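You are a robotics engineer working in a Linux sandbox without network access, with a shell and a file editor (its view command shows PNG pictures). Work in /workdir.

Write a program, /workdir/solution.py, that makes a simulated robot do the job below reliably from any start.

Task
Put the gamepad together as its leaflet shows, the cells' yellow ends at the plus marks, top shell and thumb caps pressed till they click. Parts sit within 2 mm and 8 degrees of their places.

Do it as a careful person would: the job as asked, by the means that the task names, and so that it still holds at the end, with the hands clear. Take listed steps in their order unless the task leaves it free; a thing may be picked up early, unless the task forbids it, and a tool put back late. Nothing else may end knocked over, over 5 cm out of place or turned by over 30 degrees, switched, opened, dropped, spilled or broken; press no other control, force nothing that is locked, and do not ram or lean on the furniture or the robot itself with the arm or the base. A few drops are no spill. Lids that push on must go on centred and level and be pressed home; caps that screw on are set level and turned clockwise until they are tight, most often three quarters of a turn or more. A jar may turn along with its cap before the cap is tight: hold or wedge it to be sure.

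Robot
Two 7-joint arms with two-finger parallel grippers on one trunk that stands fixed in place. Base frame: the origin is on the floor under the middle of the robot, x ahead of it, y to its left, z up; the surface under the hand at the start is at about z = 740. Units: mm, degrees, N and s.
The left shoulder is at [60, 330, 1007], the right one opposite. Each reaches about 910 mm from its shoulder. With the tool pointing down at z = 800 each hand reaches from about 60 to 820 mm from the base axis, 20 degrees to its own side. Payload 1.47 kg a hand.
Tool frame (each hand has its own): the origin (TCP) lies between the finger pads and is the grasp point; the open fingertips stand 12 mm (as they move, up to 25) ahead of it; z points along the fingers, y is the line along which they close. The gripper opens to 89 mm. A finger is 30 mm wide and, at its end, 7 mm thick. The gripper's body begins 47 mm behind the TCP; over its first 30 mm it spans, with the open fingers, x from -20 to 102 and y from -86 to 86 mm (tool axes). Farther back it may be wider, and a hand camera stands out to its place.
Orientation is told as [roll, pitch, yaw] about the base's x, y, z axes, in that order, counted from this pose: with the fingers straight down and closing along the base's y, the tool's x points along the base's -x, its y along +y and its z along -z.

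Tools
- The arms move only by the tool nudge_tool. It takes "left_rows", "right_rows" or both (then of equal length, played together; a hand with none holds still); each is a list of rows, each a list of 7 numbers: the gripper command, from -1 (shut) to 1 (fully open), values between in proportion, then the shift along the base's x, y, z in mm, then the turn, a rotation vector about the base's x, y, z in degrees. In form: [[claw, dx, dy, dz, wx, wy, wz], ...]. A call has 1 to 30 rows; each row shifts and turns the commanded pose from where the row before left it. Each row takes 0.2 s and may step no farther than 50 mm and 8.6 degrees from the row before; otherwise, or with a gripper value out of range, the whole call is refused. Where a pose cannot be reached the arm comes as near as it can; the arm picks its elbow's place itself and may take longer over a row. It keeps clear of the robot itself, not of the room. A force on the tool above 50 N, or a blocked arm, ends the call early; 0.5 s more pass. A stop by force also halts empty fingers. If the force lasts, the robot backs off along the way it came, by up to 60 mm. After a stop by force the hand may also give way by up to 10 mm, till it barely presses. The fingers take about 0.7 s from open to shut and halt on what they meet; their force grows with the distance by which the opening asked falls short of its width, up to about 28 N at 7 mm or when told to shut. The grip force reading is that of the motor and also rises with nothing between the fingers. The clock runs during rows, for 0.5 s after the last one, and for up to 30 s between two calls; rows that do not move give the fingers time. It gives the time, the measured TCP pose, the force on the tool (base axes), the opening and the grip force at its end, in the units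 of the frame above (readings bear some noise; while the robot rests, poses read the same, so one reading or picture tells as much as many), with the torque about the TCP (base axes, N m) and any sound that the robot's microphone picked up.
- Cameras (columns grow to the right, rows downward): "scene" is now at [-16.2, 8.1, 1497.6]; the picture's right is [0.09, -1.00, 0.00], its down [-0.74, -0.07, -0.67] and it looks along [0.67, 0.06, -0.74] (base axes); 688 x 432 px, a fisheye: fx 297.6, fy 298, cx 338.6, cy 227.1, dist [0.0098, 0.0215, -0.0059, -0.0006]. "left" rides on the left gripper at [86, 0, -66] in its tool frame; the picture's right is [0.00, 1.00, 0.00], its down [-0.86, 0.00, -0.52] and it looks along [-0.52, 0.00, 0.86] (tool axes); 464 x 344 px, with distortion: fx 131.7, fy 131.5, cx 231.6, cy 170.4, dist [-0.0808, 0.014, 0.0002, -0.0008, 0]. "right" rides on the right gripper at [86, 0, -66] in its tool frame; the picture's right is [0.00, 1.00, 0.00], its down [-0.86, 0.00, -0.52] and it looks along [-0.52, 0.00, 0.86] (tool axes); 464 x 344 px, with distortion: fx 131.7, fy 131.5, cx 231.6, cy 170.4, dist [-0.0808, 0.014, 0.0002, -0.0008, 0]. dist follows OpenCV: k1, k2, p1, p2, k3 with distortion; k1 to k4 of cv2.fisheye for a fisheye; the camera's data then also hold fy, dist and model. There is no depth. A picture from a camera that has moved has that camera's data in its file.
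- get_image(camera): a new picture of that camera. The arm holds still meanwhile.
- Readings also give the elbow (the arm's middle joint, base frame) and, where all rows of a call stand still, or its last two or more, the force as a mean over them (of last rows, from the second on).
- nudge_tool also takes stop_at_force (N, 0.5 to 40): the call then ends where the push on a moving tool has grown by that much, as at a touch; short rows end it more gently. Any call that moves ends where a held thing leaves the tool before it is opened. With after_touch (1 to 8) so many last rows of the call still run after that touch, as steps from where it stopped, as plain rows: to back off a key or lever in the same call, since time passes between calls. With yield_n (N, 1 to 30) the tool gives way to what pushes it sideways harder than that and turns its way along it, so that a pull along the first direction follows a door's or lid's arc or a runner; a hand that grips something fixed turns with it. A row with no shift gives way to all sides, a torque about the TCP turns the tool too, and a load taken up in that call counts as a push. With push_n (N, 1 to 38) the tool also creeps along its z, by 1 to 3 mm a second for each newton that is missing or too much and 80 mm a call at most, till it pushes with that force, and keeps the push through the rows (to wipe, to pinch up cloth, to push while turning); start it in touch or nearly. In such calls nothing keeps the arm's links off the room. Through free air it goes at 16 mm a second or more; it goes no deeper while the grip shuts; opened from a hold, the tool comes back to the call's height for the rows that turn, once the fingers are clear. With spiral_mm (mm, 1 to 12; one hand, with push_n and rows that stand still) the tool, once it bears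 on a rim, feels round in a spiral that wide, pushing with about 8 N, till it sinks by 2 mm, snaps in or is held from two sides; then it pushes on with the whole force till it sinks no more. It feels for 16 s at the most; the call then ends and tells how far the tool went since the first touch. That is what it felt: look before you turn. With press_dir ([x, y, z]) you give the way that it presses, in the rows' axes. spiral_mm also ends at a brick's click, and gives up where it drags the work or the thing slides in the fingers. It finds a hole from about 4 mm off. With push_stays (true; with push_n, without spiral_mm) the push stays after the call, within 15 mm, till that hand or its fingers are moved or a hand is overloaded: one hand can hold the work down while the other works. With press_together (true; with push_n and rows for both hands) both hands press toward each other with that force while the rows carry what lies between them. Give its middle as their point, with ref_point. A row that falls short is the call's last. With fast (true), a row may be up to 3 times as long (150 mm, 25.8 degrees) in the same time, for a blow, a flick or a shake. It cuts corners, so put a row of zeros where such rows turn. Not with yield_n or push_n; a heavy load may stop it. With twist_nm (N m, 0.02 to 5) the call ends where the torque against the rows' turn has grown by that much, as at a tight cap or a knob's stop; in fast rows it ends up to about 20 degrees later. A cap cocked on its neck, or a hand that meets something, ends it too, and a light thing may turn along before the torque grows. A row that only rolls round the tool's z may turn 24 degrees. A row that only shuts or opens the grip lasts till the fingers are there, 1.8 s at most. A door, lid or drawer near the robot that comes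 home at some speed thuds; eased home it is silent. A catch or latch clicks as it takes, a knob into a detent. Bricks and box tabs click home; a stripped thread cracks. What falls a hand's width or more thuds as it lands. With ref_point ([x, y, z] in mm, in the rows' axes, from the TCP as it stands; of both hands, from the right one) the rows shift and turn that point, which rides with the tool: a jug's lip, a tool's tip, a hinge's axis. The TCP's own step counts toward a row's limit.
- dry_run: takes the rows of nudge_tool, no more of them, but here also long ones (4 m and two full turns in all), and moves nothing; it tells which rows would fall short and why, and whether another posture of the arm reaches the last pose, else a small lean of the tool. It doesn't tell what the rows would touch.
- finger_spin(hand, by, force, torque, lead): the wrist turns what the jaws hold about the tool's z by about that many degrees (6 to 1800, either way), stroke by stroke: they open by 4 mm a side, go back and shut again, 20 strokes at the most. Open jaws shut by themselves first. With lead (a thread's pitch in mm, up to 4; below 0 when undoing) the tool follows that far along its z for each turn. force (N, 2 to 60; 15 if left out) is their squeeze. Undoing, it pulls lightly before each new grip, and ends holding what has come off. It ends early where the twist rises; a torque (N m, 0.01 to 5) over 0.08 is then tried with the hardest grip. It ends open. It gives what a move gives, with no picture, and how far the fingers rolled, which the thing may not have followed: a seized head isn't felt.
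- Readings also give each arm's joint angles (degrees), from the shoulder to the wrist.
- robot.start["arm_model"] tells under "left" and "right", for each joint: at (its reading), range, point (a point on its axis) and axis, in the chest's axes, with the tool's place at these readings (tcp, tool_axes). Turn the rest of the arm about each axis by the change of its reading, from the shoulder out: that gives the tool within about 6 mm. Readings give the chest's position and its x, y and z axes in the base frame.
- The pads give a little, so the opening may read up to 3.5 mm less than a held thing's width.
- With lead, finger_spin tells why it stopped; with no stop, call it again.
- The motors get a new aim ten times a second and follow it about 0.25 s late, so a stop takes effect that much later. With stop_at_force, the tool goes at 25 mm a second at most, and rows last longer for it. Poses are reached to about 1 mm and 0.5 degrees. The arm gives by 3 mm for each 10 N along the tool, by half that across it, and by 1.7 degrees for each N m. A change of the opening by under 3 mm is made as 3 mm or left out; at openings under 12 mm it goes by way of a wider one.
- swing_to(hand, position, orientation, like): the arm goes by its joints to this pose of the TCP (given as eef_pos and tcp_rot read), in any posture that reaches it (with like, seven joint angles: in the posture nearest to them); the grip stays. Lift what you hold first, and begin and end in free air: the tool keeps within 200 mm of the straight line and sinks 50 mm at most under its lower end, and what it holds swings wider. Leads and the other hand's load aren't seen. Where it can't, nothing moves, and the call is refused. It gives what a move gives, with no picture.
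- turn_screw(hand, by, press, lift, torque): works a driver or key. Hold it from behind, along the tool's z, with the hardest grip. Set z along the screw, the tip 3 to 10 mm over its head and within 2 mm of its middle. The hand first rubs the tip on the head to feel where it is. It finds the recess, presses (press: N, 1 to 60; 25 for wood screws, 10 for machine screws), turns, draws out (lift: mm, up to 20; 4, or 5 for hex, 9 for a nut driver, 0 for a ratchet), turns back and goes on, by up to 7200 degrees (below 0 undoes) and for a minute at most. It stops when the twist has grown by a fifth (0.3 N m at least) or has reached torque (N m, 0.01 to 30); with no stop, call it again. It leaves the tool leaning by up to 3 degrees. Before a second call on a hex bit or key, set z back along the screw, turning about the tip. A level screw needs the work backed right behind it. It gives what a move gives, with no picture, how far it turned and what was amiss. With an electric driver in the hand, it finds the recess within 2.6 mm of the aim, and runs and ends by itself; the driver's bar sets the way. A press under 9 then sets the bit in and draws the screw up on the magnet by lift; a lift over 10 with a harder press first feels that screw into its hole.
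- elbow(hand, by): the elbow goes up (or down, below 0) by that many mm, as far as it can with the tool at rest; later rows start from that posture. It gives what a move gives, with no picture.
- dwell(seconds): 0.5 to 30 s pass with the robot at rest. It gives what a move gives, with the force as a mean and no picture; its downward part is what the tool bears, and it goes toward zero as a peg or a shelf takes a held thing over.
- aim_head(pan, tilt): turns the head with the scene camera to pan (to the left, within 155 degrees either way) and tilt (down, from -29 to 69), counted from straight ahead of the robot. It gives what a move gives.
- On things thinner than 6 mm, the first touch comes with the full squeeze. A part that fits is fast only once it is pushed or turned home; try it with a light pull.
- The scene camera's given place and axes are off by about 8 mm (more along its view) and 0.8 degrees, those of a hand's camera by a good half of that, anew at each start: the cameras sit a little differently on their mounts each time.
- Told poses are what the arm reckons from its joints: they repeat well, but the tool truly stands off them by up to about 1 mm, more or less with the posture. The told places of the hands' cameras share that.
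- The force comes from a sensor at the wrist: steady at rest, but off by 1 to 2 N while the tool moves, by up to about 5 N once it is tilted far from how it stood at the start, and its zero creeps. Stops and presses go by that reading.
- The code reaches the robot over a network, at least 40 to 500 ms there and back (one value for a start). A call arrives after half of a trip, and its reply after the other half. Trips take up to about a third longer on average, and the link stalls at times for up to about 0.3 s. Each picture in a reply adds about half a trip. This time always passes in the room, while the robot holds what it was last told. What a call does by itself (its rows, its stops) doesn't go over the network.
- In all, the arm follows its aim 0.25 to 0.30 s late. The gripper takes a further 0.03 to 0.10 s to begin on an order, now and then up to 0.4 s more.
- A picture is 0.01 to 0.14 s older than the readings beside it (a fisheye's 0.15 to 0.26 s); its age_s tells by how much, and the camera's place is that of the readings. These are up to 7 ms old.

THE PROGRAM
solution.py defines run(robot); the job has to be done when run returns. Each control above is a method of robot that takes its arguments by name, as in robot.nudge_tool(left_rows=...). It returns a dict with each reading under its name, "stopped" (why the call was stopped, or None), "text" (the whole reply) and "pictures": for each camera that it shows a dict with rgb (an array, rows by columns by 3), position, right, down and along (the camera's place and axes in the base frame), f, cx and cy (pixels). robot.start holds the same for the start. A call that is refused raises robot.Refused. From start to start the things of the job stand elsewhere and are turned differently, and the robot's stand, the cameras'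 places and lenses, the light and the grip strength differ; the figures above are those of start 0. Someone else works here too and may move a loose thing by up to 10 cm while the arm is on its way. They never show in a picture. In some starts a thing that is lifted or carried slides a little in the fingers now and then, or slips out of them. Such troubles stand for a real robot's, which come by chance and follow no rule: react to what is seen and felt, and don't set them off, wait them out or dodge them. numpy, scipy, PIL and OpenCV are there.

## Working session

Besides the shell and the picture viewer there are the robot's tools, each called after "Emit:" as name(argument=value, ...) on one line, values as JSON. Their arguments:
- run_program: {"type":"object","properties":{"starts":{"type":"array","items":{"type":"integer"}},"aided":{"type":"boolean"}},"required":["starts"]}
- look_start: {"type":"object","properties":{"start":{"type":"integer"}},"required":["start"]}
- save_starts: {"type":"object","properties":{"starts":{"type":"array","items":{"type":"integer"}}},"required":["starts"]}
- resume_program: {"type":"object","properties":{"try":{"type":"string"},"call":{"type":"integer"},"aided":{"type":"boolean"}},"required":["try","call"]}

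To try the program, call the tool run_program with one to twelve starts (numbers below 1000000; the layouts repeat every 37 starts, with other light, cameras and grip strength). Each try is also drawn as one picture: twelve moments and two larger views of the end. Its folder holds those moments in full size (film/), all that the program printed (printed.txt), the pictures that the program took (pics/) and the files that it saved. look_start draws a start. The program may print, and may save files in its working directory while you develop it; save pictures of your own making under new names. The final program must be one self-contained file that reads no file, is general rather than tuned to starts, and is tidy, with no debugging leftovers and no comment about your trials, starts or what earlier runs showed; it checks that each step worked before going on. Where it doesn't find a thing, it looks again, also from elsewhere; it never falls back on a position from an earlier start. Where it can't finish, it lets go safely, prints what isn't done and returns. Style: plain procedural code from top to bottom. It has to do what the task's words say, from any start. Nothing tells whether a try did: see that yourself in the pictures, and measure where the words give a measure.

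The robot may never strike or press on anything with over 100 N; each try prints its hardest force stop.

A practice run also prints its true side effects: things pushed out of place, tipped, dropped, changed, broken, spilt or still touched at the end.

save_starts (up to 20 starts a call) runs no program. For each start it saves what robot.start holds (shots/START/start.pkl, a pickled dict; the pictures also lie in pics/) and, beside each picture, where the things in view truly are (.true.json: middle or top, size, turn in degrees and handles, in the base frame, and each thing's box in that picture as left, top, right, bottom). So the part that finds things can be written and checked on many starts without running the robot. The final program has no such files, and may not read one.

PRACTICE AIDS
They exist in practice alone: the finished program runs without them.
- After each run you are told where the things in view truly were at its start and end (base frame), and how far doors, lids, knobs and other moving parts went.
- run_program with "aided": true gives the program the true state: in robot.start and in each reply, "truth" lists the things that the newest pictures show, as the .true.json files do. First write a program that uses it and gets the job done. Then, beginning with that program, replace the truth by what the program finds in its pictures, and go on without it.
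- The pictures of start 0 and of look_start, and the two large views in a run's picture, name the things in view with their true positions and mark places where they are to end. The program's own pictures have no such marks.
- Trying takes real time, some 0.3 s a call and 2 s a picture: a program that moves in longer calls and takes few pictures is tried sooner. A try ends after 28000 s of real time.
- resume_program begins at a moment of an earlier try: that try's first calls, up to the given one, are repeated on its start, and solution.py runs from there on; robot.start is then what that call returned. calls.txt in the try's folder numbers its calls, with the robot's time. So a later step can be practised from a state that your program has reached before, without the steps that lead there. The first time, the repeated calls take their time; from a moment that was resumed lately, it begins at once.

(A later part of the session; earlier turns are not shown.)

```bash
cd /workdir && wc -l src/*.py dev/*.py && cat build.py && cat src/10_geom.py src/25_parts.py
```

```text
   133 src/10_geom.py
   139 src/20_models.py
    83 src/25_parts.py
   211 src/30_vision.py
   105 src/35_search.py
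   172 src/40_motion.py
    94 src/50_sight.py
   122 src/60_find.py
   332 src/70_job.py
    43 dev/aided.py
    20 dev/ba.py
    48 dev/ba2.py
    48 dev/base.py
    31 dev/cam.py
    30 dev/capa.py
    20 dev/capb.py
    37 dev/capx.py
    21 dev/crops.py
    41 dev/dv.py
     3 dev/ed.py
    29 dev/exp1.py
    58 dev/hooks.py
    17 dev/inhand.py
    34 dev/lib.py
   106 dev/models_v.py
    16 dev/mos.py
    13 dev/mv.py
    31 dev/my.py
     8 dev/my2.py
    17 dev/res.py
    12 dev/sh2.py
    70 dev/shape.py
    10 dev/show.py
    23 dev/sm.py
    13 dev/spk.py
    11 dev/stats.py
    24 dev/stats2.py
    10 dev/t1.py
    27 dev/t2.py
    14 dev/t3.py
    12 dev/t4.py
    19 dev/t5.py
    14 dev/t6.py
     9 dev/t7.py
    13 dev/t8.py
    21 dev/t9.py
    19 dev/ti.py
     9 dev/ti2.py
    22 dev/ti3.py
    18 dev/tm.py
    21 dev/tm2.py
    24 dev/tob.py
    30 dev/topx.py
    21 dev/tp.py
    20 dev/ts.py
     7 dev/ts2.py
    20 dev/ts3.py
    20 dev/ts4.py
     7 dev/ts5.py
    23 dev/tz.py
    11 dev/vf.py
    17 dev/vk.py
    11 dev/vk2.py
    18 dev/vm.py
  2682 total
import sys,glob
parts=[f for f in sorted(glob.glob('/workdir/src/*.py'))]+['/workdir/dev/'+a+'.py' for a in sys.argv[1:]]
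open('/workdir/solution.py','w').write(''.join(open(f).read() for f in parts))
import py_compile;py_compile.compile('/workdir/solution.py',doraise=True)
"""Puts the gamepad together.

The hand cameras find each part by matching a drawn model of it to the picture. The part is lowered
into its seat by touch, looked at, and felt or pressed home with the shut fingertips.
"""
from itertools import product
from types import SimpleNamespace

import cv2
import numpy as np
from scipy.spatial.transform import Rotation


# ---------------------------------------------------------------- poses

def frame(at=(0, 0, 0), yaw=0.0, turn=(0, 0, 0)):
    """A 4 x 4 pose: turned by yaw about z, then by a rotation vector, then shifted."""
    pose = np.eye(4)
    pose[:3, :3] = (Rotation.from_rotvec(turn, degrees=True)
                    * Rotation.from_euler("z", yaw, degrees=True)).as_matrix()
    pose[:3, 3] = at
    return pose


def carry(pose, points):
    return np.asarray(points, float) @ pose[:3, :3].T + pose[:3, 3]


def inv(pose):
    return np.linalg.inv(pose)


def turn_of(pose):
    return Rotation.from_matrix(pose[:3, :3]).as_rotvec(degrees=True)


def yaw_of(pose):
    return np.degrees(np.arctan2(pose[1, 0], pose[0, 0]))


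def tilt_of(pose):
    return np.degrees(np.arccos(np.clip(pose[2, 2], -1, 1)))


def wrap(angle, period=360.0):
    return (angle + period / 2) % period - period / 2


def norm(vector):
    return float(np.linalg.norm(vector))


def apart(one, other):
    return norm(one["pose"][:2, 3] - other["pose"][:2, 3])


# ---------------------------------------------------------------- shapes
# A face is (loops, colour); its first loop runs anticlockwise seen from outside.

def circle(x, y, radius, start=0.0, end=360.0):
    steps = max(3, round(abs(end - start) / 360 * np.clip(2.2 * radius + 6, 10, 32)))
    angles = np.radians(np.linspace(start, end, steps + 1))[:-1 if end - start == 360 else None]
    return np.c_[x + radius * np.cos(angles), y + radius * np.sin(angles)]


def oblong(x, y, half_x, half_y, cut=0.0):
    """A rectangle, with its far right corner cut off if asked."""
    corner = [(half_x, half_y - cut), (half_x - cut, half_y)] if cut else [(half_x, half_y)]
    return np.array([(-half_x, -half_y), (half_x, -half_y), *corner, (-half_x, half_y)]) + (x, y)


def grown(outline, by):
    edges = np.roll(outline, -1, 0) - outline
    after = edges[:, ::-1] * (1, -1) / np.linalg.norm(edges, axis=1, keepdims=True)
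    before = np.roll(after, 1, 0)
    return outline + by * (before + after) / (1 + (before * after).sum(1, keepdims=True))


def raised(outline, z):
    return np.c_[outline, np.full(len(outline), z)]


def flat(outline, z, colour, holes=()):
    return [([raised(loop, z) for loop in (outline, *holes)], colour)]


def swept(outline, profile, colour):
    """Walls that follow an outline; the profile lists (growth, z), up the outside first."""
    faces = []
    for (grow0, z0), (grow1, z1) in zip(profile, profile[1:]):
        low, high = grown(outline, grow0), grown(outline, grow1)
        if z0 == z1:
            faces += flat(low, z0, colour, [high])
            continue
        low, high = raised(low, z0), raised(high, z1)
        faces += [([np.array([low[i - 1], low[i], high[i], high[i - 1]])], colour)
                  for i in range(len(low))]
    return faces


def solid(outline, profile, colour, top=None):
    under = [([raised(grown(outline, profile[0][0]), profile[0][1])[::-1]], colour)]
    lid = flat(grown(outline, profile[-1][0]), profile[-1][1], top or colour)
    return under + swept(outline, profile, colour) + lid


def block(outline, z0, z1, colour, top=None):
    return solid(outline, [(0, z0), (0, z1)], colour, top)


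def moved(faces, pose):
    return [([carry(pose, loop) for loop in loops], colour) for loops, colour in faces]


def mesh(faces):
    """Pack faces for drawing. Long edges are split, as the lens bends them."""
    points, spans, normals, count = [], [], [], 0
    for loops, _ in faces:
        normal = np.cross(loops[0], np.roll(loops[0], -1, 0)).sum(0)
        normals.append(normal / norm(normal))
        spans.append([])
        for loop in loops:
            for a, b in zip(loop, np.roll(loop, -1, 0)):
                pieces = int(norm(b - a) // 9) + 1
                points += [a + (b - a) * i / pieces for i in range(pieces)]
            spans[-1].append((count, len(points)))
            count = len(points)
    return dict(points=np.array(points), spans=spans, normals=np.array(normals),
                first=np.array([span[0][0] for span in spans]),
                colours=np.array([colour for _, colour in faces], np.float32),
                polished=np.array([colour in (CHROME, BRASS) for _, colour in faces]))




# ---------------------------------------------------------------- the parts and their places

TABLE, TRAY, PLATE = 740.0, 744.0, 748.0


def kind(faces, level=TRAY, period=360, width=0.0, hold=(0, 0, 0), jaws=(0, 180), pitch=0.0, back=0.0,
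         slides=(0,), give=2.0, spares=(), lowest=0.0, entry=4.0, play=0.8, proud=2.4, snap=0.0, least=0.42):
    """What a kind of part looks like and how it is handled.

    level: the height at which it lies. period: the turn after which it looks the same (0: round).
    width, hold, jaws: the opening on it, the fingertips' middle and the hand's yaws, in its own frame.
    pitch, back: the hand leans forward so far and stands so far back, to keep clear of what is beside it.
    slides, give: how far the grip may lie along it, and higher up on it, where the arm's reach is short.
    spares: other holds, by which it can be fetched from afar.
    lowest: how low the fingertips may go beside its seat. entry: how deep it goes into its seat.
    play: its room there. proud: how high it may stand before it is pressed. snap: the force that it clicks at.
    least: the lowest score at which it counts as recognised; shiny things score less.
    """
    shape = mesh(faces)
    height, radius = shape["points"][:, 2].max(), np.hypot(*shape["points"][:, :2].T).max()
    return dict(faces=faces, mesh=shape, height=height, radius=radius, pivot=frame((0, 0, height / 2)), quarters=0,
                level=level, period=period, width=width, hold=hold, jaws=jaws, pitch=pitch, back=back,
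                slides=slides, give=give, spares=spares, lowest=lowest, entry=entry, play=play, proud=proud,
                snap=snap, least=least)


KINDS = {
    "fixture": kind(fixture_faces(), PLATE),
    "lower shell": kind(lower_shell_faces(), PLATE),
    "speaker": kind(speaker_faces(), period=0, width=18, hold=(0, 2, 1.2), jaws=(90, 270), lowest=9.4),
    "motor": kind(motor_faces(), width=20, hold=(0, 0, 6.5), lowest=12.6, entry=6, least=0.25),
    "cell": kind(cell_faces(), width=10.4, hold=(0, 0, 1.7), pitch=15, back=7, entry=8),
    "board": kind(board_faces(), 752, width=49.5, hold=(0, 0, -3.5), slides=(0, -10, 10, -19, 19),
                  give=3, lowest=12.6, entry=5.6, least=0.15),
    "stick module": kind(stick_faces(), width=16, hold=(0, 1.35, 5.5)),
    "direction pad": kind(direction_pad_faces(), period=90, width=22.5, hold=(0, 0, 7)),
    "menu strip": kind(menu_strip_faces(), period=180, width=6, hold=(0, 0, 7)),
    "button pad": kind(button_pad_faces(), width=20, hold=(0, 0, 8), jaws=(45, 135, 225, 315)),
    "top shell": kind(top_shell_faces(), TABLE, width=59, hold=(0, 15, 7), slides=(0, -10, 10), give=10,
                      spares=[dict(width=37, hold=(x, -28, 3), jaws=(90, 270)) for x in (-58, 58)],
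                      entry=26, proud=3.8, snap=22),
    "thumb cap": kind(thumb_cap_faces(), period=0, width=18, hold=(0, 0, 7), entry=7.5, play=0.45,
                      proud=4, snap=18),
}
FINGER = mesh(finger_faces())

# The leaflet's steps: name, kind, what it goes on, and where on that.
STEPS = (
    ("speaker", "speaker", "lower shell", (0, 1.7, FLOOR)),
    ("left motor", "motor", "lower shell", (-57.5, -26.45, FLOOR)),
    ("right motor", "motor", "lower shell", (57.5, -26.45, FLOOR)),
    ("left cell", "cell", "lower shell", (-27.4, 24.6, FLOOR)),
    ("right cell", "cell", "lower shell", (26.6, 24.6, FLOOR)),
    ("board", "board", "lower shell", (0, 15.6, POSTS)),
    ("left stick", "stick module", "board", (-19, -11.25, BOARD_TOP)),
    ("right stick", "stick module", "board", (19, -11.25, BOARD_TOP)),
    ("direction pad", "direction pad", "board", (-49, 8, BOARD_TOP)),
    ("menu strip", "menu strip", "board", (0, 15.9, BOARD_TOP)),
    ("button pad", "button pad", "board", (49, 8, BOARD_TOP)),
    ("top shell", "top shell", "lower shell", (0, 0, RIM)),
    ("left cap", "thumb cap", "left stick", (-1.0, 0, 16.4)),
    ("right cap", "thumb cap", "right stick", (-1.0, 0, 16.4)),
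)


def new_thing(name, pose=None):
    return dict(KINDS[name], kind=name, pose=pose, hand=None)


def tumbled(name):
    """The ways in which a small part may lie after a fall: turned about y by one or two quarters."""
    usual, ways = new_thing(name), []
    for quarters, spin in [(1, spin) for spin in range(0, usual["period"] or 90, 90)] + [(2, 0)]:
        turn = frame(yaw=spin, turn=(0, 90 * quarters, 0))
        points = carry(turn, usual["mesh"]["points"])
        low, high = points.min(0), points.max(0)
        faces = moved(usual["faces"], frame(-np.r_[(low + high)[:2] / 2, low[2]]) @ turn)
        way = kind(faces, period=360 if quarters == 1 else usual["period"], width=high[1] - low[1],
                   hold=(0, 0, 1.2), least=usual["least"])
        ways.append({**usual, **way, "quarters": quarters})
    return ways if usual["radius"] < 20 else []
```

```bash
cd /workdir && cat src/40_motion.py src/50_sight.py
```

```text
# ---------------------------------------------------------------- moving the hands
# A hand's pose here has z up when the fingers point down; they close along its y, its camera is at -x.

SIDE = {"left": 1, "right": -1}
ASIDE = {hand: frame((430, 340 * side, 910), 90 * side) for hand, side in SIDE.items()}
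FULL_STRETCH = 646.0


def order(rig, control, **arguments):
    reply = getattr(rig.robot, control)(**arguments)
    if "left_eef_pos" in reply:
        rig.reading = reply
    for line in reply["text"].splitlines():
        if line.startswith("heard"):
            rig.clicked = (rig.clicked or "snap" in line or "click" in line) and "pop" not in line
    return reply


def hand_pose(rig, hand):
    pose = frame(np.subtract(rig.reading[hand + "_eef_pos"], (0, 0, rig.zero[hand])))
    pose[:3, :3] = Rotation.from_euler("xyz", rig.reading[hand + "_tcp_rot"], degrees=True).as_matrix()
    return pose


def opening(rig, hand):
    return rig.reading[hand + "_grip_width"]


def tip_drop(width):
    """How far the fingertips stand ahead of the TCP at this opening."""
    return float(np.interp(width, (0, 10, 18, 24, 35, 55, 70, 88.5), (24.4, 25.1, 25.3, 25, 24.5, 22.1, 18.7, 12.4)))


def tip_corners(width):
    return np.array([(x, side * (width / 2 + y), -tip_drop(width))
                     for x in (-14, 14) for y in (0, 7) for side in (-1, 1)])


def from_shoulder(hand, point):
    return np.asarray(point[:3], float) - (60, 330 * SIDE[hand], 1007)


def bearing(hand, point):
    offset = from_shoulder(hand, point)
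    return np.degrees(np.arctan2(offset[1], offset[0]))


def stretch(hand, pose):
    """How far the arm has to stretch, from the shoulder to the wrist, for this pose."""
    wrist = from_shoulder(hand, pose[:3, 3] + 246.7 * pose[:3, 2])
    along = wrist @ pose[:3, 2]
    return np.hypot(along, norm(wrist - along * pose[:3, 2]) - 76)


def lean_and_yaw(pose):
    axis = np.cross((0, 0, 1), pose[:3, 2])
    lean = axis / max(norm(axis), 1e-9) * tilt_of(pose)
    return lean, yaw_of(frame(turn=-lean) @ pose)


def twist(hand, pose):
    """The wrist's turn from its middle. It can't pass 180 degrees, where the camera faces the shoulder."""
    return wrap(lean_and_yaw(pose)[1] - bearing(hand, pose[:3, 3]) - 180)


def reachable(hand, pose):
    return stretch(hand, pose) <= FULL_STRETCH and abs(twist(hand, pose)) <= 155


def within_reach(hand, pose):
    """The pose, leant back about the TCP as far as the arm needs."""
    outward = np.radians(bearing(hand, pose[:3, 3]))
    for lean in range(0, 26):
        leant = frame(turn=lean * np.array([np.sin(outward), -np.cos(outward), 0])) @ pose
        leant[:3, 3] = pose[:3, 3]
        if stretch(hand, leant) <= FULL_STRETCH + 0.5:
            break
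    return leant


def shifted(pose, x=0.0, y=0.0, z=0.0):
    return frame((x, y, z)) @ pose


def send(rig, hand, rows, **options):
    """Play rows of shifts and turns. Gives the robot's reason if it stopped early."""
    rows = [[rig.claw[hand], *map(float, row)] for row in rows]
    for first in range(0, len(rows), 30):
        reply = order(rig, "nudge_tool", **{hand + "_rows": rows[first:first + 30]}, **options)
        if reply["stopped"]:
            rig.knocks += "passed its limit" in reply["stopped"]
            if rig.knocks > 2:
                rig.knocks = 0
                raise RuntimeError("the hands keep running into something")
            return reply["stopped"]
    return None


def move(rig, hand, *goals, step=45.0, **options):
    """Go through these poses in straight lines. Gives the robot's reason if it stopped early."""
    rows, last = [], rig.aim[hand]
    for goal in goals:
        ends = [np.r_[pose[:3, 3], lean_and_yaw(pose)[0], bearing(hand, pose[:3, 3]) + 180 + twist(hand, pose)]
                for pose in (last, goal)]
        change = ends[1] - ends[0]
        count = int(max(norm(change[:3]) / step, norm(change[3:]) / 8)) + 1
        for share in np.arange(1, count + 1) / count:
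            now = ends[0] + share * change
            pose = frame(now[:3], now[6], now[3:6])
            rows.append([*(pose[:3, 3] - last[:3, 3]), *turn_of(pose @ inv(last))])
            last = pose
    stopped = send(rig, hand, rows + [[0] * 6] * (not options), **options)
    # The joints come to rest in small steps round their aim, so one reading only partly corrects it.
    miss = inv(last) @ hand_pose(rig, hand)
    share = 1.0 if stopped or norm(miss[:3, 3]) > 2.5 else 0.25
    rig.aim[hand] = last @ frame(share * miss[:3, 3], turn=share * turn_of(miss))
    return stopped


def rise(rig, hand, height):
    """The hand's aim, raised to at least this height."""
    return within_reach(hand, shifted(rig.aim[hand], z=max(height - rig.aim[hand][2, 3], 0)))


def arrived(rig, hand, pose):
    return norm(hand_pose(rig, hand)[:3, 3] - pose[:3, 3]) < 10


def push(rig, hand, force, shifts):
    """Press along the fingers while the hand makes these level shifts."""
    send(rig, hand, [[*shift, 0, 0, 0, 0] for shift in shifts], push_n=force)
    rig.aim[hand] = shifted(rig.aim[hand], *np.sum(shifts, 0), hand_pose(rig, hand)[2, 3] - rig.aim[hand][2, 3])


def set_claw(rig, hand, width):
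    rig.claw[hand] = float(np.clip(width / 44.5 - 1, -1, 1))


def grip(rig, hand, width):
    set_claw(rig, hand, width)
    send(rig, hand, [[0] * 6])
    return opening(rig, hand)


def swing_aside(rig, hand):
    """Go to the hand's resting place by the joints, ending with the elbow up."""
    pose = ASIDE[hand]
    turn, heading = twist(hand, pose) * SIDE[hand], bearing(hand, pose[:3, 3]) * SIDE[hand]
    move(rig, hand, rise(rig, hand, 880))
    try:
        order(rig, "swing_to", hand=hand, position=pose[:3, 3].tolist(), orientation=[0, 0, yaw_of(pose)],
              like=[float(-heading), 15, 0, 105, 0, 65, float(turn)])
        rig.aim[hand] = hand_pose(rig, hand)
    except rig.robot.Refused:
        move(rig, hand, pose)


def park(rig, hand):
    """Take the hand out of the way. Tells whether it got there."""
    move(rig, hand, rise(rig, hand, 880), ASIDE[hand])
    if not arrived(rig, hand, ASIDE[hand]):
        swing_aside(rig, hand)
    return arrived(rig, hand, ASIDE[hand])


def take_turn(rig, hand):
    """Let this hand work, with the other one out of its way."""
    if rig.working not in (hand, None) and not park(rig, rig.working):
        raise RuntimeError(f"the {rig.working} hand can't get out of the way")
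    rig.working = hand


# ---------------------------------------------------------------- looking with the hand cameras

def camera_pose(picture):
    pose = frame(picture["position"])
    pose[:3, :3] = Rotation.from_matrix(np.c_[picture["right"], picture["down"], picture["along"]]).as_matrix()
    return pose


def look(rig, hand):
    picture = order(rig, "get_image", camera=hand)["pictures"][hand]
    width = opening(rig, hand)
    fingers = [dict(mesh=FINGER, hand=hand, pose=frame(yaw=yaw) @ frame((0, width / 2, -tip_drop(width))))
               for yaw in (0, 180)]
    return dict(hand=hand, image=balanced(picture["rgb"]), tool=hand_pose(rig, hand),
                camera=rig.camera[hand], fingers=fingers)


def viewpoint(rig, hand, point, yaw, height, back=0.0):
    """The hand's pose that puts its camera this high over the point and this far back from it."""
    pose = frame(point, yaw) @ frame((-back, 0, height) - rig.camera[hand]["mount"][:3, 3])
    return within_reach(hand, shifted(pose, z=max(skyline(rig) + 32 - pose[2, 3], 0)))


def skyline(rig):
    """The height of the tallest thing that the hands pass over."""
    return max([TRAY + 25] + [thing["pose"][2, 3] + thing["height"] for thing in rig.built.values()])


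def travel(rig, hand, goal, hanging=26.0, step=45.0):
    """Go up, across and down, with whatever hangs under the TCP clear of the things."""
    safe = skyline(rig) + hanging + 6
    way = within_reach(hand, shifted(goal, z=max(safe - goal[2, 3], 0))), goal
    stopped = move(rig, hand, rise(rig, hand, safe), *way, step=step)
    if not stopped and not arrived(rig, hand, goal) and reachable(hand, goal):
        swing_aside(rig, hand)
        move(rig, hand, *way, step=step)


def scenery(rig, subject):
    """The parts already in place that may show near the subject."""
    return [thing for thing in rig.built.values()
            if thing is not subject and (subject["hand"] or apart(thing, subject) < 130)]


def level(pose):
    return frame(pose[:3, 3], lean_and_yaw(pose)[1])


def follow(rig, views, host, held=()):
    """Measure anew where a part of the assembly is; the rest of it goes along."""
    before = host["pose"] = level(host["pose"])
    agreement = fit(views, [(host, (1.5, 1.5, 0.1, 0.12, 0.12, 1))], [*scenery(rig, host), *held])
    change = level(shifted(host["pose"], z=before[2, 3] - host["pose"][2, 3])) @ inv(before)
    host["pose"] = before
    for thing in rig.built.values():
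        thing["pose"] = change @ thing["pose"]
    return agreement


def calibrate(rig, hand):
    """Find where the camera truly sits, from views of the lower shell and a touch on its fixture.

    Gives the views, or None if they don't agree.
    """
    lower, fixture = rig.built["lower shell"], rig.built["fixture"]
    views = []
    take_turn(rig, hand)
    set_claw(rig, hand, 89)
    for yaw, back in ((-90, 15), (180, 70), (180, 5), (90, 75), (90, 15)):
        travel(rig, hand, viewpoint(rig, hand, lower["pose"][:3, 3], yaw * SIDE[hand], 135, back))
        views.append(look(rig, hand))
    loose = (20, 20, 0, 0.3, 0.3, 10)
    mount = rig.camera[hand]["mount"]
    if fit(views, [(lower, loose), (fixture, loose)], scales=(4, 2), mount=(6, 6, 8, 1, 1, 1)) < 0.5:
        rig.camera[hand]["mount"] = mount
        return None
    spot = frame(carry(fixture["pose"], (0, -42, tip_drop(0))), 90 * SIDE[hand])
    set_claw(rig, hand, 0)
    travel(rig, hand, shifted(spot, z=6))
    if move(rig, hand, shifted(spot, z=-10), step=1.2, stop_at_force=3):
        push(rig, hand, 3, np.zeros((6, 2)))
        error = hand_pose(rig, hand)[2, 3] - spot[2, 3]
        rig.zero[hand] += error
        rig.aim[hand] = hand_pose(rig, hand)
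        for view in views:
            view["tool"] = shifted(view["tool"], z=-error)
    move(rig, hand, shifted(spot, z=45))
    loose = (2, 2, 0, 0.3, 0.3, 2)
    fit(views, [(lower, loose), (fixture, loose)], mount=(3, 3, 3, 1, 1, 1))
    for thing in (lower, fixture):
        thing["pose"] = level(thing["pose"])
    return views
```

```bash
cd /workdir && cat src/60_find.py
```

```text
# ---------------------------------------------------------------- finding the parts

SURVEY = [(640, side * y, TABLE) for side in (-1, 1) for y in (220, 90, -40)]
BENCH = [(x, side * y) for side in (1, -1) for x in (500, 700) for y in (310, 180, 50)]


def nearer_hand(point):
    return "left" if point[1] > 0 else "right"


def look_down(rig, hand, point, height, back):
    take_turn(rig, hand)
    set_claw(rig, hand, 89)
    travel(rig, hand, viewpoint(rig, hand, point, 90 * SIDE[hand], height, back))
    return look(rig, hand)


def may_lie_at(rig, kind, points):
    """Loose parts lie round the fixture, and not where one of their kind is built in."""
    allowed = np.ones(points.shape[:-1], bool)
    for thing in rig.built.values():
        across, along, _ = np.moveaxis(carry(inv(thing["pose"]), points), -1, 0)
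        if thing["kind"] == "fixture":
            allowed &= (abs(across) < 345) & (along > -220) & (along < 280)
        if thing["kind"] == kind:
            allowed &= np.hypot(across, along) > thing["radius"] + 4
    return allowed


def search(rig, views, model, level):
    """The things in these pictures that may be like the model. They lie at this level or on what is built."""
    found = [(score, dict(model, pose=pose), view) for view in views for score, pose in
             candidates(view, model, level, lambda points: may_lie_at(rig, model["kind"], points))]
    scales, lift = ((4, 2, 1), 5) if model["radius"] > 40 else ((2, 1), 0)
    things = []
    for _, thing, view in sorted(found, key=lambda one: -one[0])[:6 + 2 * len(views)]:
        others, eye = scenery(rig, thing), (view["tool"] @ view["camera"]["mount"])[:3, 3]
        under = carry(thing["pose"], raised(circle(0, 0, model["radius"] / 2), 0))
        ground = max(level, np.percentile(heights(others, under), 30))
        thing["pose"][:3, 3] += (eye - thing["pose"][:3, 3]) * (ground - level) / (eye[2] - level)
        if judge([view], thing, (6, 6, lift, 0, 0, 12), others, scales) > 0.6:
            thing["pose"][2, 3] = ground
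            things.append(thing)
    return things


def best_first(things):
    return sorted(things, key=lambda thing: -thing["score"])


def mistaken(rig, view, part):
    """Find the other loose parts in the view. Tells whether one of them is a better match for this part."""
    loose = {kind for name, kind, *_ in STEPS if name not in rig.built}
    others = [thing for kind in loose for thing in search(rig, [view], new_thing(kind), KINDS[kind]["level"])]
    view["others"] = [thing for thing in others if thing["score"] > thing["least"] and apart(thing, part) > 12]
    return any(thing["kind"] != part["kind"] and thing["score"] > part["score"] and apart(thing, part) < 12
               for thing in others)


def locate(rig, kind, near=None, astray=False):
    """Find a loose thing: near this point or where the survey shows it, else round about, else anywhere.

    A stray one may lie any way up. Gives the thing and a fresh view from straight above it, or (None, None).
    """
    model = new_thing(kind)
    ways, usual = ([model, *tumbled(kind)], TABLE) if astray else ([model], model["level"])
    if near is None:
        guesses = best_first(search(rig, rig.survey, model, usual))
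        near = guesses[0]["pose"][:3, 3] if guesses else (620, 0, usual)
    around = [(near[0] + x, near[1] + y) for x, y in ((0, 0), (0, 110), (0, -110), (-110, 0), (110, 0))]
    bench = sorted(BENCH, key=lambda spot: spot[1] * near[1] < 0)
    for spot, close in [(near, True)] + [((*spot, usual), False) for spot in around + bench]:
        for _ in range(3):
            view = look_down(rig, nearer_hand(spot), spot, (120 if close else 180) + 0.7 * model["radius"],
                             12 + model["radius"] / 3)
            things = best_first(thing for way in ways for thing in search(rig, [view], way, spot[2]))
            under = [thing for thing in things if close and norm(thing["pose"][:3, 3] - spot) < 25]
            if under and under[0]["score"] >= model["least"] and not (astray and mistaken(rig, view, under[0])):
                return under[0], view
            aside = [thing["pose"][:3, 3] for thing in things if not close or norm(thing["pose"][:3, 3] - spot) >= 25]
            if not aside:
                break
            spot, close = aside[0], True
    return None, None


def clear_spot(rig):
    """The barest place on the table before the fixture, for parts that have to be set down."""
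    x, y, _ = rig.built["fixture"]["pose"][:3, 3]
    view = look_down(rig, rig.working, (x - 150, y, TABLE), 200, 30)
    spots = [(x - 150, y + aside, TABLE) for aside in (0, -50, 50)]
    return min(spots, key=lambda spot: max(tints(from_above(view, spot, 25, 2.0)[0]).std((0, 1)).sum(), 0.1))


def plus_end(views, shell, place):
    """The turn that brings the yellow end of a cell at this place to its gold plus mark."""
    blueness = [np.mean([tints(from_above(view, carry(shell["pose"], (place[0] + end, 37, FLOOR)), 2, 1.0)[0])[..., 1]
                         for view in views]) for end in (18.9, -18.9)]
    return 180 * int(np.argmin(blueness))


def set_up(rig):
    """Survey the bench, find the lower shell and calibrate both hands on it. Gives the views of it."""
    for hand in SIDE:
        swing_aside(rig, hand)
    rig.survey = [look_down(rig, "right" if number < 3 else "left", spot, 215, 0)
                  for number, spot in enumerate(SURVEY)]
    for _ in range(2):
        rig.built.clear()
        shell, _ = locate(rig, "lower shell")
        if shell is None:
            break
        rig.built.update({"lower shell": shell, "fixture": new_thing("fixture", shell["pose"].copy())})
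        if calibrate(rig, "right"):
            views = calibrate(rig, "left")
            if views:
                rig.spare = clear_spot(rig)
                return views
    rig.built.clear()
    return None
```

```bash
cd /workdir && cat src/70_job.py
```

```text
# ---------------------------------------------------------------- taking and placing a part

def hold_pose(part, jaws, slide=0.0, roll=0.0, pitch=0.0):
    """The hand's pose in the part's frame. A leaning hand has one fingertip higher than the other."""
    tips = tip_corners(part["width"])
    hold = (frame(np.add(part["hold"], (slide, 0, 0)), jaws)
            @ frame((-part["back"], 0, 0), turn=(roll, pitch + part["pitch"], 0))
            @ frame((0, 0, tip_drop(part["width"]))))
    lower, higher = np.sort(carry(hold, tips)[:, 2].reshape(-1, 2).min(0))
    return shifted(hold, z=part["hold"][2] - higher + min(higher - lower, part["give"]))


def plan_grasp(hand, part, seat):
    """The least leaning hold that the arm reaches, where the part lies and at its seat."""
    lying, tips = level(part["pose"]), tip_corners(part["width"])
    spins = range(0, 360, part["period"] or 360)
    turns = sorted(((spin, jaws) for spin in spins for jaws in part["jaws"]), key=lambda turn: sum(
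        twist(hand, pose @ hold_pose(part, turn[1])) ** 2 for pose in (lying @ frame(yaw=turn[0]), seat)))
    leans = sorted(((slide, roll, pitch) for slide in part["slides"] for roll in range(-14, 15)
                    for pitch in range(-24, 25, 4)), key=lambda lean: np.abs(lean) @ (0.1, 1, 0.3))
    for lean in leans:
        for spin, jaws in turns[:2]:
            hold = hold_pose(part, jaws, *lean)
            grasp = lying @ frame(yaw=spin) @ hold
            if (carry(grasp, tips)[:, 2].min() > TABLE + 0.5 and reachable(hand, grasp)
                    and reachable(hand, shifted(seat @ hold, z=20))):
                part["pose"] = part["pose"] @ frame(yaw=spin)
                return hold
    return None


def holding(rig, hand, part):
    return abs(opening(rig, hand) - part["width"]) < 4 + part["width"] / 20


def tips_height(pose, part):
    return carry(pose, tip_corners(part["width"]))[:, 2].min()


def hover(rig, hand, part, grasp):
    """Open the fingers for the part and bring them just over it."""
    set_claw(rig, hand, part["width"] * 1.1 + 9)
    travel(rig, hand, shifted(grasp, z=part["pose"][2, 3] + part["height"] + 10 - tips_height(grasp, part)))


def lift(rig, hand, part, hold):
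    """Come down round the part, grip it and raise it. Tells whether it is held."""
    grasp, top = level(part["pose"]) @ hold, part["pose"][2, 3] + part["height"]
    move(rig, hand, shifted(grasp, z=top + 4 - tips_height(grasp, part)), step=6, stop_at_force=5)
    if move(rig, hand, grasp, step=4, stop_at_force=5) and tips_height(hand_pose(rig, hand), part) > top - 3:
        return False
    grip(rig, hand, 0)
    if not holding(rig, hand, part):
        return False
    part["pose"], part["hand"] = inv(hand_pose(rig, hand)) @ part["pose"], hand
    part["pose"][1, 3] = inv(hold)[1, 3]
    part["pivot"] = inv(part["pose"]) @ frame((0, 0, 3 - tip_drop(part["width"])))
    move(rig, hand, shifted(grasp, z=12), step=6)
    return True


def pick(rig, part, view, seat):
    """Look at the part once more from where the hand comes down, and lift it. Tells whether it is held."""
    hand, others = view["hand"], scenery(rig, part)
    if not part["period"]:
        part["pose"] = frame(part["pose"][:3, 3], yaw_of(seat))
    hold = plan_grasp(hand, part, seat)
    if hold is None:
        return False
    hover(rig, hand, part, level(part["pose"]) @ hold)
    views = [view, look(rig, hand)]
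    there = judge(views, part, (3, 3, 0, 0, 0, 8), others) > 0.45 and likeness(views[-1], part, others) > 0.52
    return there and lift(rig, hand, part, hold)


def carry_over(rig, hand, part, pose, height):
    """Bring the held part to this height over this pose. Tells whether it is still held."""
    if holding(rig, hand, part):
        hanging = -min(carry(part["pose"], part["mesh"]["points"])[:, 2].min(), -26)
        travel(rig, hand, shifted(pose @ inv(part["pose"]), z=height), hanging + 3, 22)
    return holding(rig, hand, part)


def release(rig, hand, part):
    """Open the fingers a little and draw them out upward."""
    if part["hand"]:
        part["pose"], part["hand"] = hand_pose(rig, hand) @ part["pose"], None
        part["pivot"] = frame((0, 0, part["height"] / 2))
    grip(rig, hand, opening(rig, hand) + 5)
    move(rig, hand, shifted(rig.aim[hand], z=28), step=10)


def put_down(rig, hand, part, pose):
    """Set the held part down by touch. Tells whether it was held all the way."""
    brought = carry_over(rig, hand, part, pose, 10)
    if brought:
        move(rig, hand, shifted(rig.aim[hand], z=-20), step=1.2, stop_at_force=3)
    release(rig, hand, part)
    return brought


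def next_offset(missed, play, doubt):
    """The likeliest place of the seat, given the offsets at which the part didn't go in."""
    spots = np.mgrid[-6:6:49j, -6:6:49j].reshape(2, -1).T * play
    chance = np.exp(-(spots ** 2).sum(1) / (5 * doubt * play ** 2))
    for miss in missed:
        chance *= 1 - 0.9 * np.exp(-((spots - miss) ** 2).sum(1) / play ** 2)
    return spots[chance.argmax()]


def insert(rig, hand, part, host, place):
    """Lower the part into its seat. Where it bears on a rim instead, lift it and try a little aside."""
    missed = []
    for doubt in (1, 3):
        if not carry_over(rig, hand, part, host["pose"] @ place, part["entry"] + 8):
            return False
        views = [look(rig, hand)]
        follow(rig, views, rig.built.get("top shell", host), [part])
        judge(views, part, doubt * np.array([0.4, 0.3, 0.7, 1, 1.5, 2]), scenery(rig, part))
        target = host["pose"] @ place @ inv(part["pose"])
        tips = tips_height(inv(host["pose"]) @ target, part)
        above, lowest = part["entry"], max(part["lowest"] - tips, -1.5) if part["lowest"] else -1.5
        for _ in range(round(7 / part["play"])):
            aside = shifted(target, *next_offset([miss - target[:2, 3] for miss in missed], part["play"], doubt))
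            start = max(above, lowest) + 2.5
            move(rig, hand, rise(rig, hand, target[2, 3] + start), shifted(aside, z=start), step=4)
            move(rig, hand, shifted(aside, z=lowest), step=0.7 + above / 25, stop_at_force=3)
            above = hand_pose(rig, hand)[2, 3] - target[2, 3]
            note("   TOUCH", np.round(hand_pose(rig, hand)[:2, 3] - target[:2, 3], 1), round(above, 1), round(lowest, 1))
            if not holding(rig, hand, part):
                return False
            if above < max(part["proud"], lowest + 1):
                return True
            missed.append(hand_pose(rig, hand)[:2, 3])
    return False


def inspect(rig, hand, part, seat):
    """Look at the part from above. Tells whether it lies at its seat."""
    yaw = lean_and_yaw(rig.aim[hand])[1]
    travel(rig, hand, viewpoint(rig, hand, seat[:3, 3], yaw, 125 + part["radius"] / 3, 10))
    part["pose"] = seat.copy()
    there = judge([look(rig, hand)], part, (2, 2, 0, 0, 0, 5), scenery(rig, part)) > 0.5
    error = inv(seat) @ part["pose"]
    return there and norm(error[:2, 3]) < 4.5 and abs(yaw_of(error)) < 8


def press_home(rig, part, seat):
    """Feel with the shut fingertips whether the part is down, and press it down if it isn't.

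    The arm yields outward under load, so each push leans inward. Strokes to the sides free a caught edge.
    """
    point = carry(seat, (*part["hold"][:2], part["height"] + tip_drop(0)))
    hand = rig.working if stretch(rig.working, frame(point)) < FULL_STRETCH - 5 else nearer_hand(point)
    spot, force = frame(point, 90 * SIDE[hand]), part["snap"] or 5
    take_turn(rig, hand)
    set_claw(rig, hand, 0)
    travel(rig, hand, shifted(spot, z=8))
    if not move(rig, hand, shifted(spot, z=-4), step=0.9, stop_at_force=3):
        return False
    outward = np.radians(bearing(hand, spot[:3, 3]))
    for turn in (None, 180, 90, 270, 0, 135, 225, 45, 315):
        note("   PROBE", round(hand_pose(rig, hand)[2, 3] - spot[2, 3], 1))
        if rig.clicked if part["snap"] else hand_pose(rig, hand)[2, 3] - spot[2, 3] < 1.4:
            return True
        lean = -0.13 * force * np.array([np.cos(outward), np.sin(outward)])
        stroke = np.zeros(2) if turn is None else (1.2 + force / 10) * np.array(
            [np.cos(outward + np.radians(turn)), np.sin(outward + np.radians(turn))])
        push(rig, hand, force, [lean / 5] * 5 + [stroke / 4] * 4 + [-stroke / 4] * 2)
        move(rig, hand, shifted(spot, z=hand_pose(rig, hand)[2, 3] - spot[2, 3] + 3), step=2)
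        move(rig, hand, shifted(spot, z=-4), step=0.9, stop_at_force=3)
    return rig.clicked and bool(part["snap"])


def measure_stick(rig, stick):
    """See through the top shell's hole where the stick stands in its socket."""
    hand, middle = rig.working, carry(stick["pose"], (0, 0, stick["height"]))
    views = [look_down(rig, hand, middle, 100, back) for back in (0, 25)]
    follow(rig, views, rig.built["top shell"])
    fit(views, [(stick, (0.7, 0.7, 0, 0, 0, 0))], scenery(rig, stick), scales=(1,))


# ---------------------------------------------------------------- parts that have gone astray

def finger_points(width):
    """Points on the undersides of both fingers, as they come down round a thing of this width."""
    rows = [(x, width / 2 + y, 0) for x in np.linspace(-15, 15, 13) for y in np.linspace(1, width / 20 + 12, 6)]
    rows += [(x, width * 0.55 + y, 10) for x in np.linspace(-9, 9, 8) for y in (14, 16.5, 19)]
    return np.array([(x, side * y, z - tip_drop(width)) for x, y, z in rows for side in (-1, 1)])


def plan_fetch(rig, part, view, home):
    """The hold that gets deepest on the part, clear of what lies round it. Gives the part to suit, and the hold."""
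    hand, options, points = view["hand"], [], []
    for spare, spin in product(({}, *part["spares"]), range(0, 360, part["period"] or 15)):
        way = {**part, **spare, "pose": level(part["pose"]) @ frame(yaw=spin)}
        tips = finger_points(way["width"])
        for jaws, back, pitch in product(way["jaws"], (0, -6, 6, -11, 11), (0, 12, 24, 36)):
            hold = hold_pose(dict(way, back=back, pitch=pitch), jaws)
            if reachable(hand, shifted(way["pose"] @ hold, z=30)) and reachable(hand, home @ hold):
                lost = (14 - back) * np.sin(np.radians(pitch))
                options.append((lost + 0.12 * abs(back) + abs(twist(hand, way["pose"] @ hold)) / 400, way, hold))
                points.append(carry(way["pose"] @ hold, tips))
    if not options:
        return part, None
    points = np.array(points)
    higher = np.maximum(heights([*rig.built.values(), *view["others"]], points) + 0.8 - points[..., 2], 0).max(1)
    best = np.argmin([cost for cost, *_ in options] + higher)
    return options[best][1], shifted(options[best][2], z=higher[best])


def tip_up(rig, part, spot):
    """Turn a part on the table back by quarters: grip it with the hand leant far over, and set it down."""
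    hand, size = "right", np.ptp(part["mesh"]["points"], axis=0)
    take_turn(rig, hand)
    for _ in range(part["quarters"]):
        grasp = spot @ frame((-3, 0, 1), turn=(0, 62, 0)) @ frame((-15, 0, tip_drop(part["width"])))
        turned = spot @ frame((0, 0, size[0] / 2), turn=(0, -76, 0)) @ frame((0, 0, -size[2] / 2)) @ inv(spot) @ grasp
        set_claw(rig, hand, part["width"] + 14)
        travel(rig, hand, shifted(grasp, z=size[2] + 8))
        move(rig, hand, grasp, step=3, stop_at_force=4)
        grip(rig, hand, 0)
        if holding(rig, hand, part):
            move(rig, hand, shifted(grasp, z=16), shifted(turned, z=16), step=10)
            move(rig, hand, shifted(turned, z=-2), step=1.2, stop_at_force=3)
        release(rig, hand, part)
        size = size[::-1]
    swing_aside(rig, hand)


def lay_out(rig, part, view, home):
    """Fetch a stray part and stand it upright at this clear place. Gives the point at which to look for it."""
    hand, lying = view["hand"], part["pose"][:3, 3]
    if part["quarters"]:
        home = frame(home[:3, 3], -90)
    part, hold = plan_fetch(rig, part, view, home)
    if hold is None:
        return lying
    hover(rig, hand, part, part["pose"] @ hold)
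    if not lift(rig, hand, part, hold):
        release(rig, hand, part)
        return lying
    if not put_down(rig, hand, part, home):
        return (*part["pose"][:2, 3], TABLE)
    if part["quarters"]:
        tip_up(rig, part, home)
    return home[:3, 3]


# ---------------------------------------------------------------- the job

def put_in(rig, kind, host, place):
    """Fetch a part of this kind and seat it, anew if need be. Gives the part, or None."""
    near, astray, rig.clicked = None, False, False
    home = frame(rig.spare, yaw_of(host["pose"] @ place))
    for attempt in range(12):
        if host["kind"] == "stick module":
            measure_stick(rig, host)
        part, view = locate(rig, kind, near, astray)
        if part is None and astray:
            break
        if part is None:
            astray = True
            continue
        hand, near = view["hand"], part["pose"][:3, 3]
        if kind == "board" and not astray:
            home = part["pose"]
        if astray and (part["quarters"] or norm(near - home[:3, 3]) > 30):
            near = lay_out(rig, part, view, home)
            note("   NOTE laid", part["quarters"], np.round(near))
        elif not pick(rig, part, view, host["pose"] @ place):
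            note("   SEATED False")
            release(rig, hand, part)
            astray = astray or attempt > 0
        elif not insert(rig, hand, part, host, place):
            note("   SEATED True False")
            near = home[:3, 3] if put_down(rig, hand, part, home) else (*part["pose"][:2, 3], TABLE)
            astray = True
        else:
            release(rig, hand, part)
            seat = host["pose"] @ place
            if (rig.clicked or inspect(rig, hand, part, seat)) and press_home(rig, part, seat):
                move(rig, rig.working, shifted(rig.aim[rig.working], z=15), step=8)
                return dict(part, pose=seat)
            note("   NOTE rejected")
            near, astray = seat[:3, 3], True
    return None


def let_go(rig):
    """Set down whatever the working hand holds, right where it is."""
    hand = rig.working
    if rig.claw[hand] == -1 and opening(rig, hand) > 3:
        rig.aim[hand] = hand_pose(rig, hand)
        move(rig, hand, shifted(rig.aim[hand], z=TABLE - rig.aim[hand][2, 3]), step=2, stop_at_force=3)
        grip(rig, hand, opening(rig, hand) + 5)


def new_rig(robot):
    """All that the program knows: the last reading, each hand's aim, claw and camera, and what is built."""
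    rig = SimpleNamespace(robot=robot, reading=robot.start, aim={}, claw=dict.fromkeys(SIDE, 1.0), camera={},
                          zero=dict.fromkeys(SIDE, 0.0), working=None, survey=[], spare=None, built={},
                          clicked=False, knocks=0)
    for hand in SIDE:
        picture = robot.start["pictures"][hand]
        rig.aim[hand] = hand_pose(rig, hand)
        rig.camera[hand] = new_camera(picture, inv(rig.aim[hand]) @ camera_pose(picture))
    return rig


def assemble(rig):
    views = set_up(rig)
    for name, kind, host, place in STEPS if views else ():
        yaw = plus_end(views, rig.built[host], place) if kind == "cell" else 0
        part = put_in(rig, kind, rig.built[host], frame(place, yaw))
        if part is None:
            break
        rig.built[name] = part


def run(robot):
    rig = new_rig(robot)
    try:
        assemble(rig)
    except (RuntimeError, robot.Refused) as trouble:
        print(f"Stopped: {trouble}")
        let_go(rig)
    park(rig, rig.working)
    missing = [name for name, *_ in STEPS if name not in rig.built]
    print("Not put in: " + ", ".join(missing) if missing else "The gamepad is together.")
```

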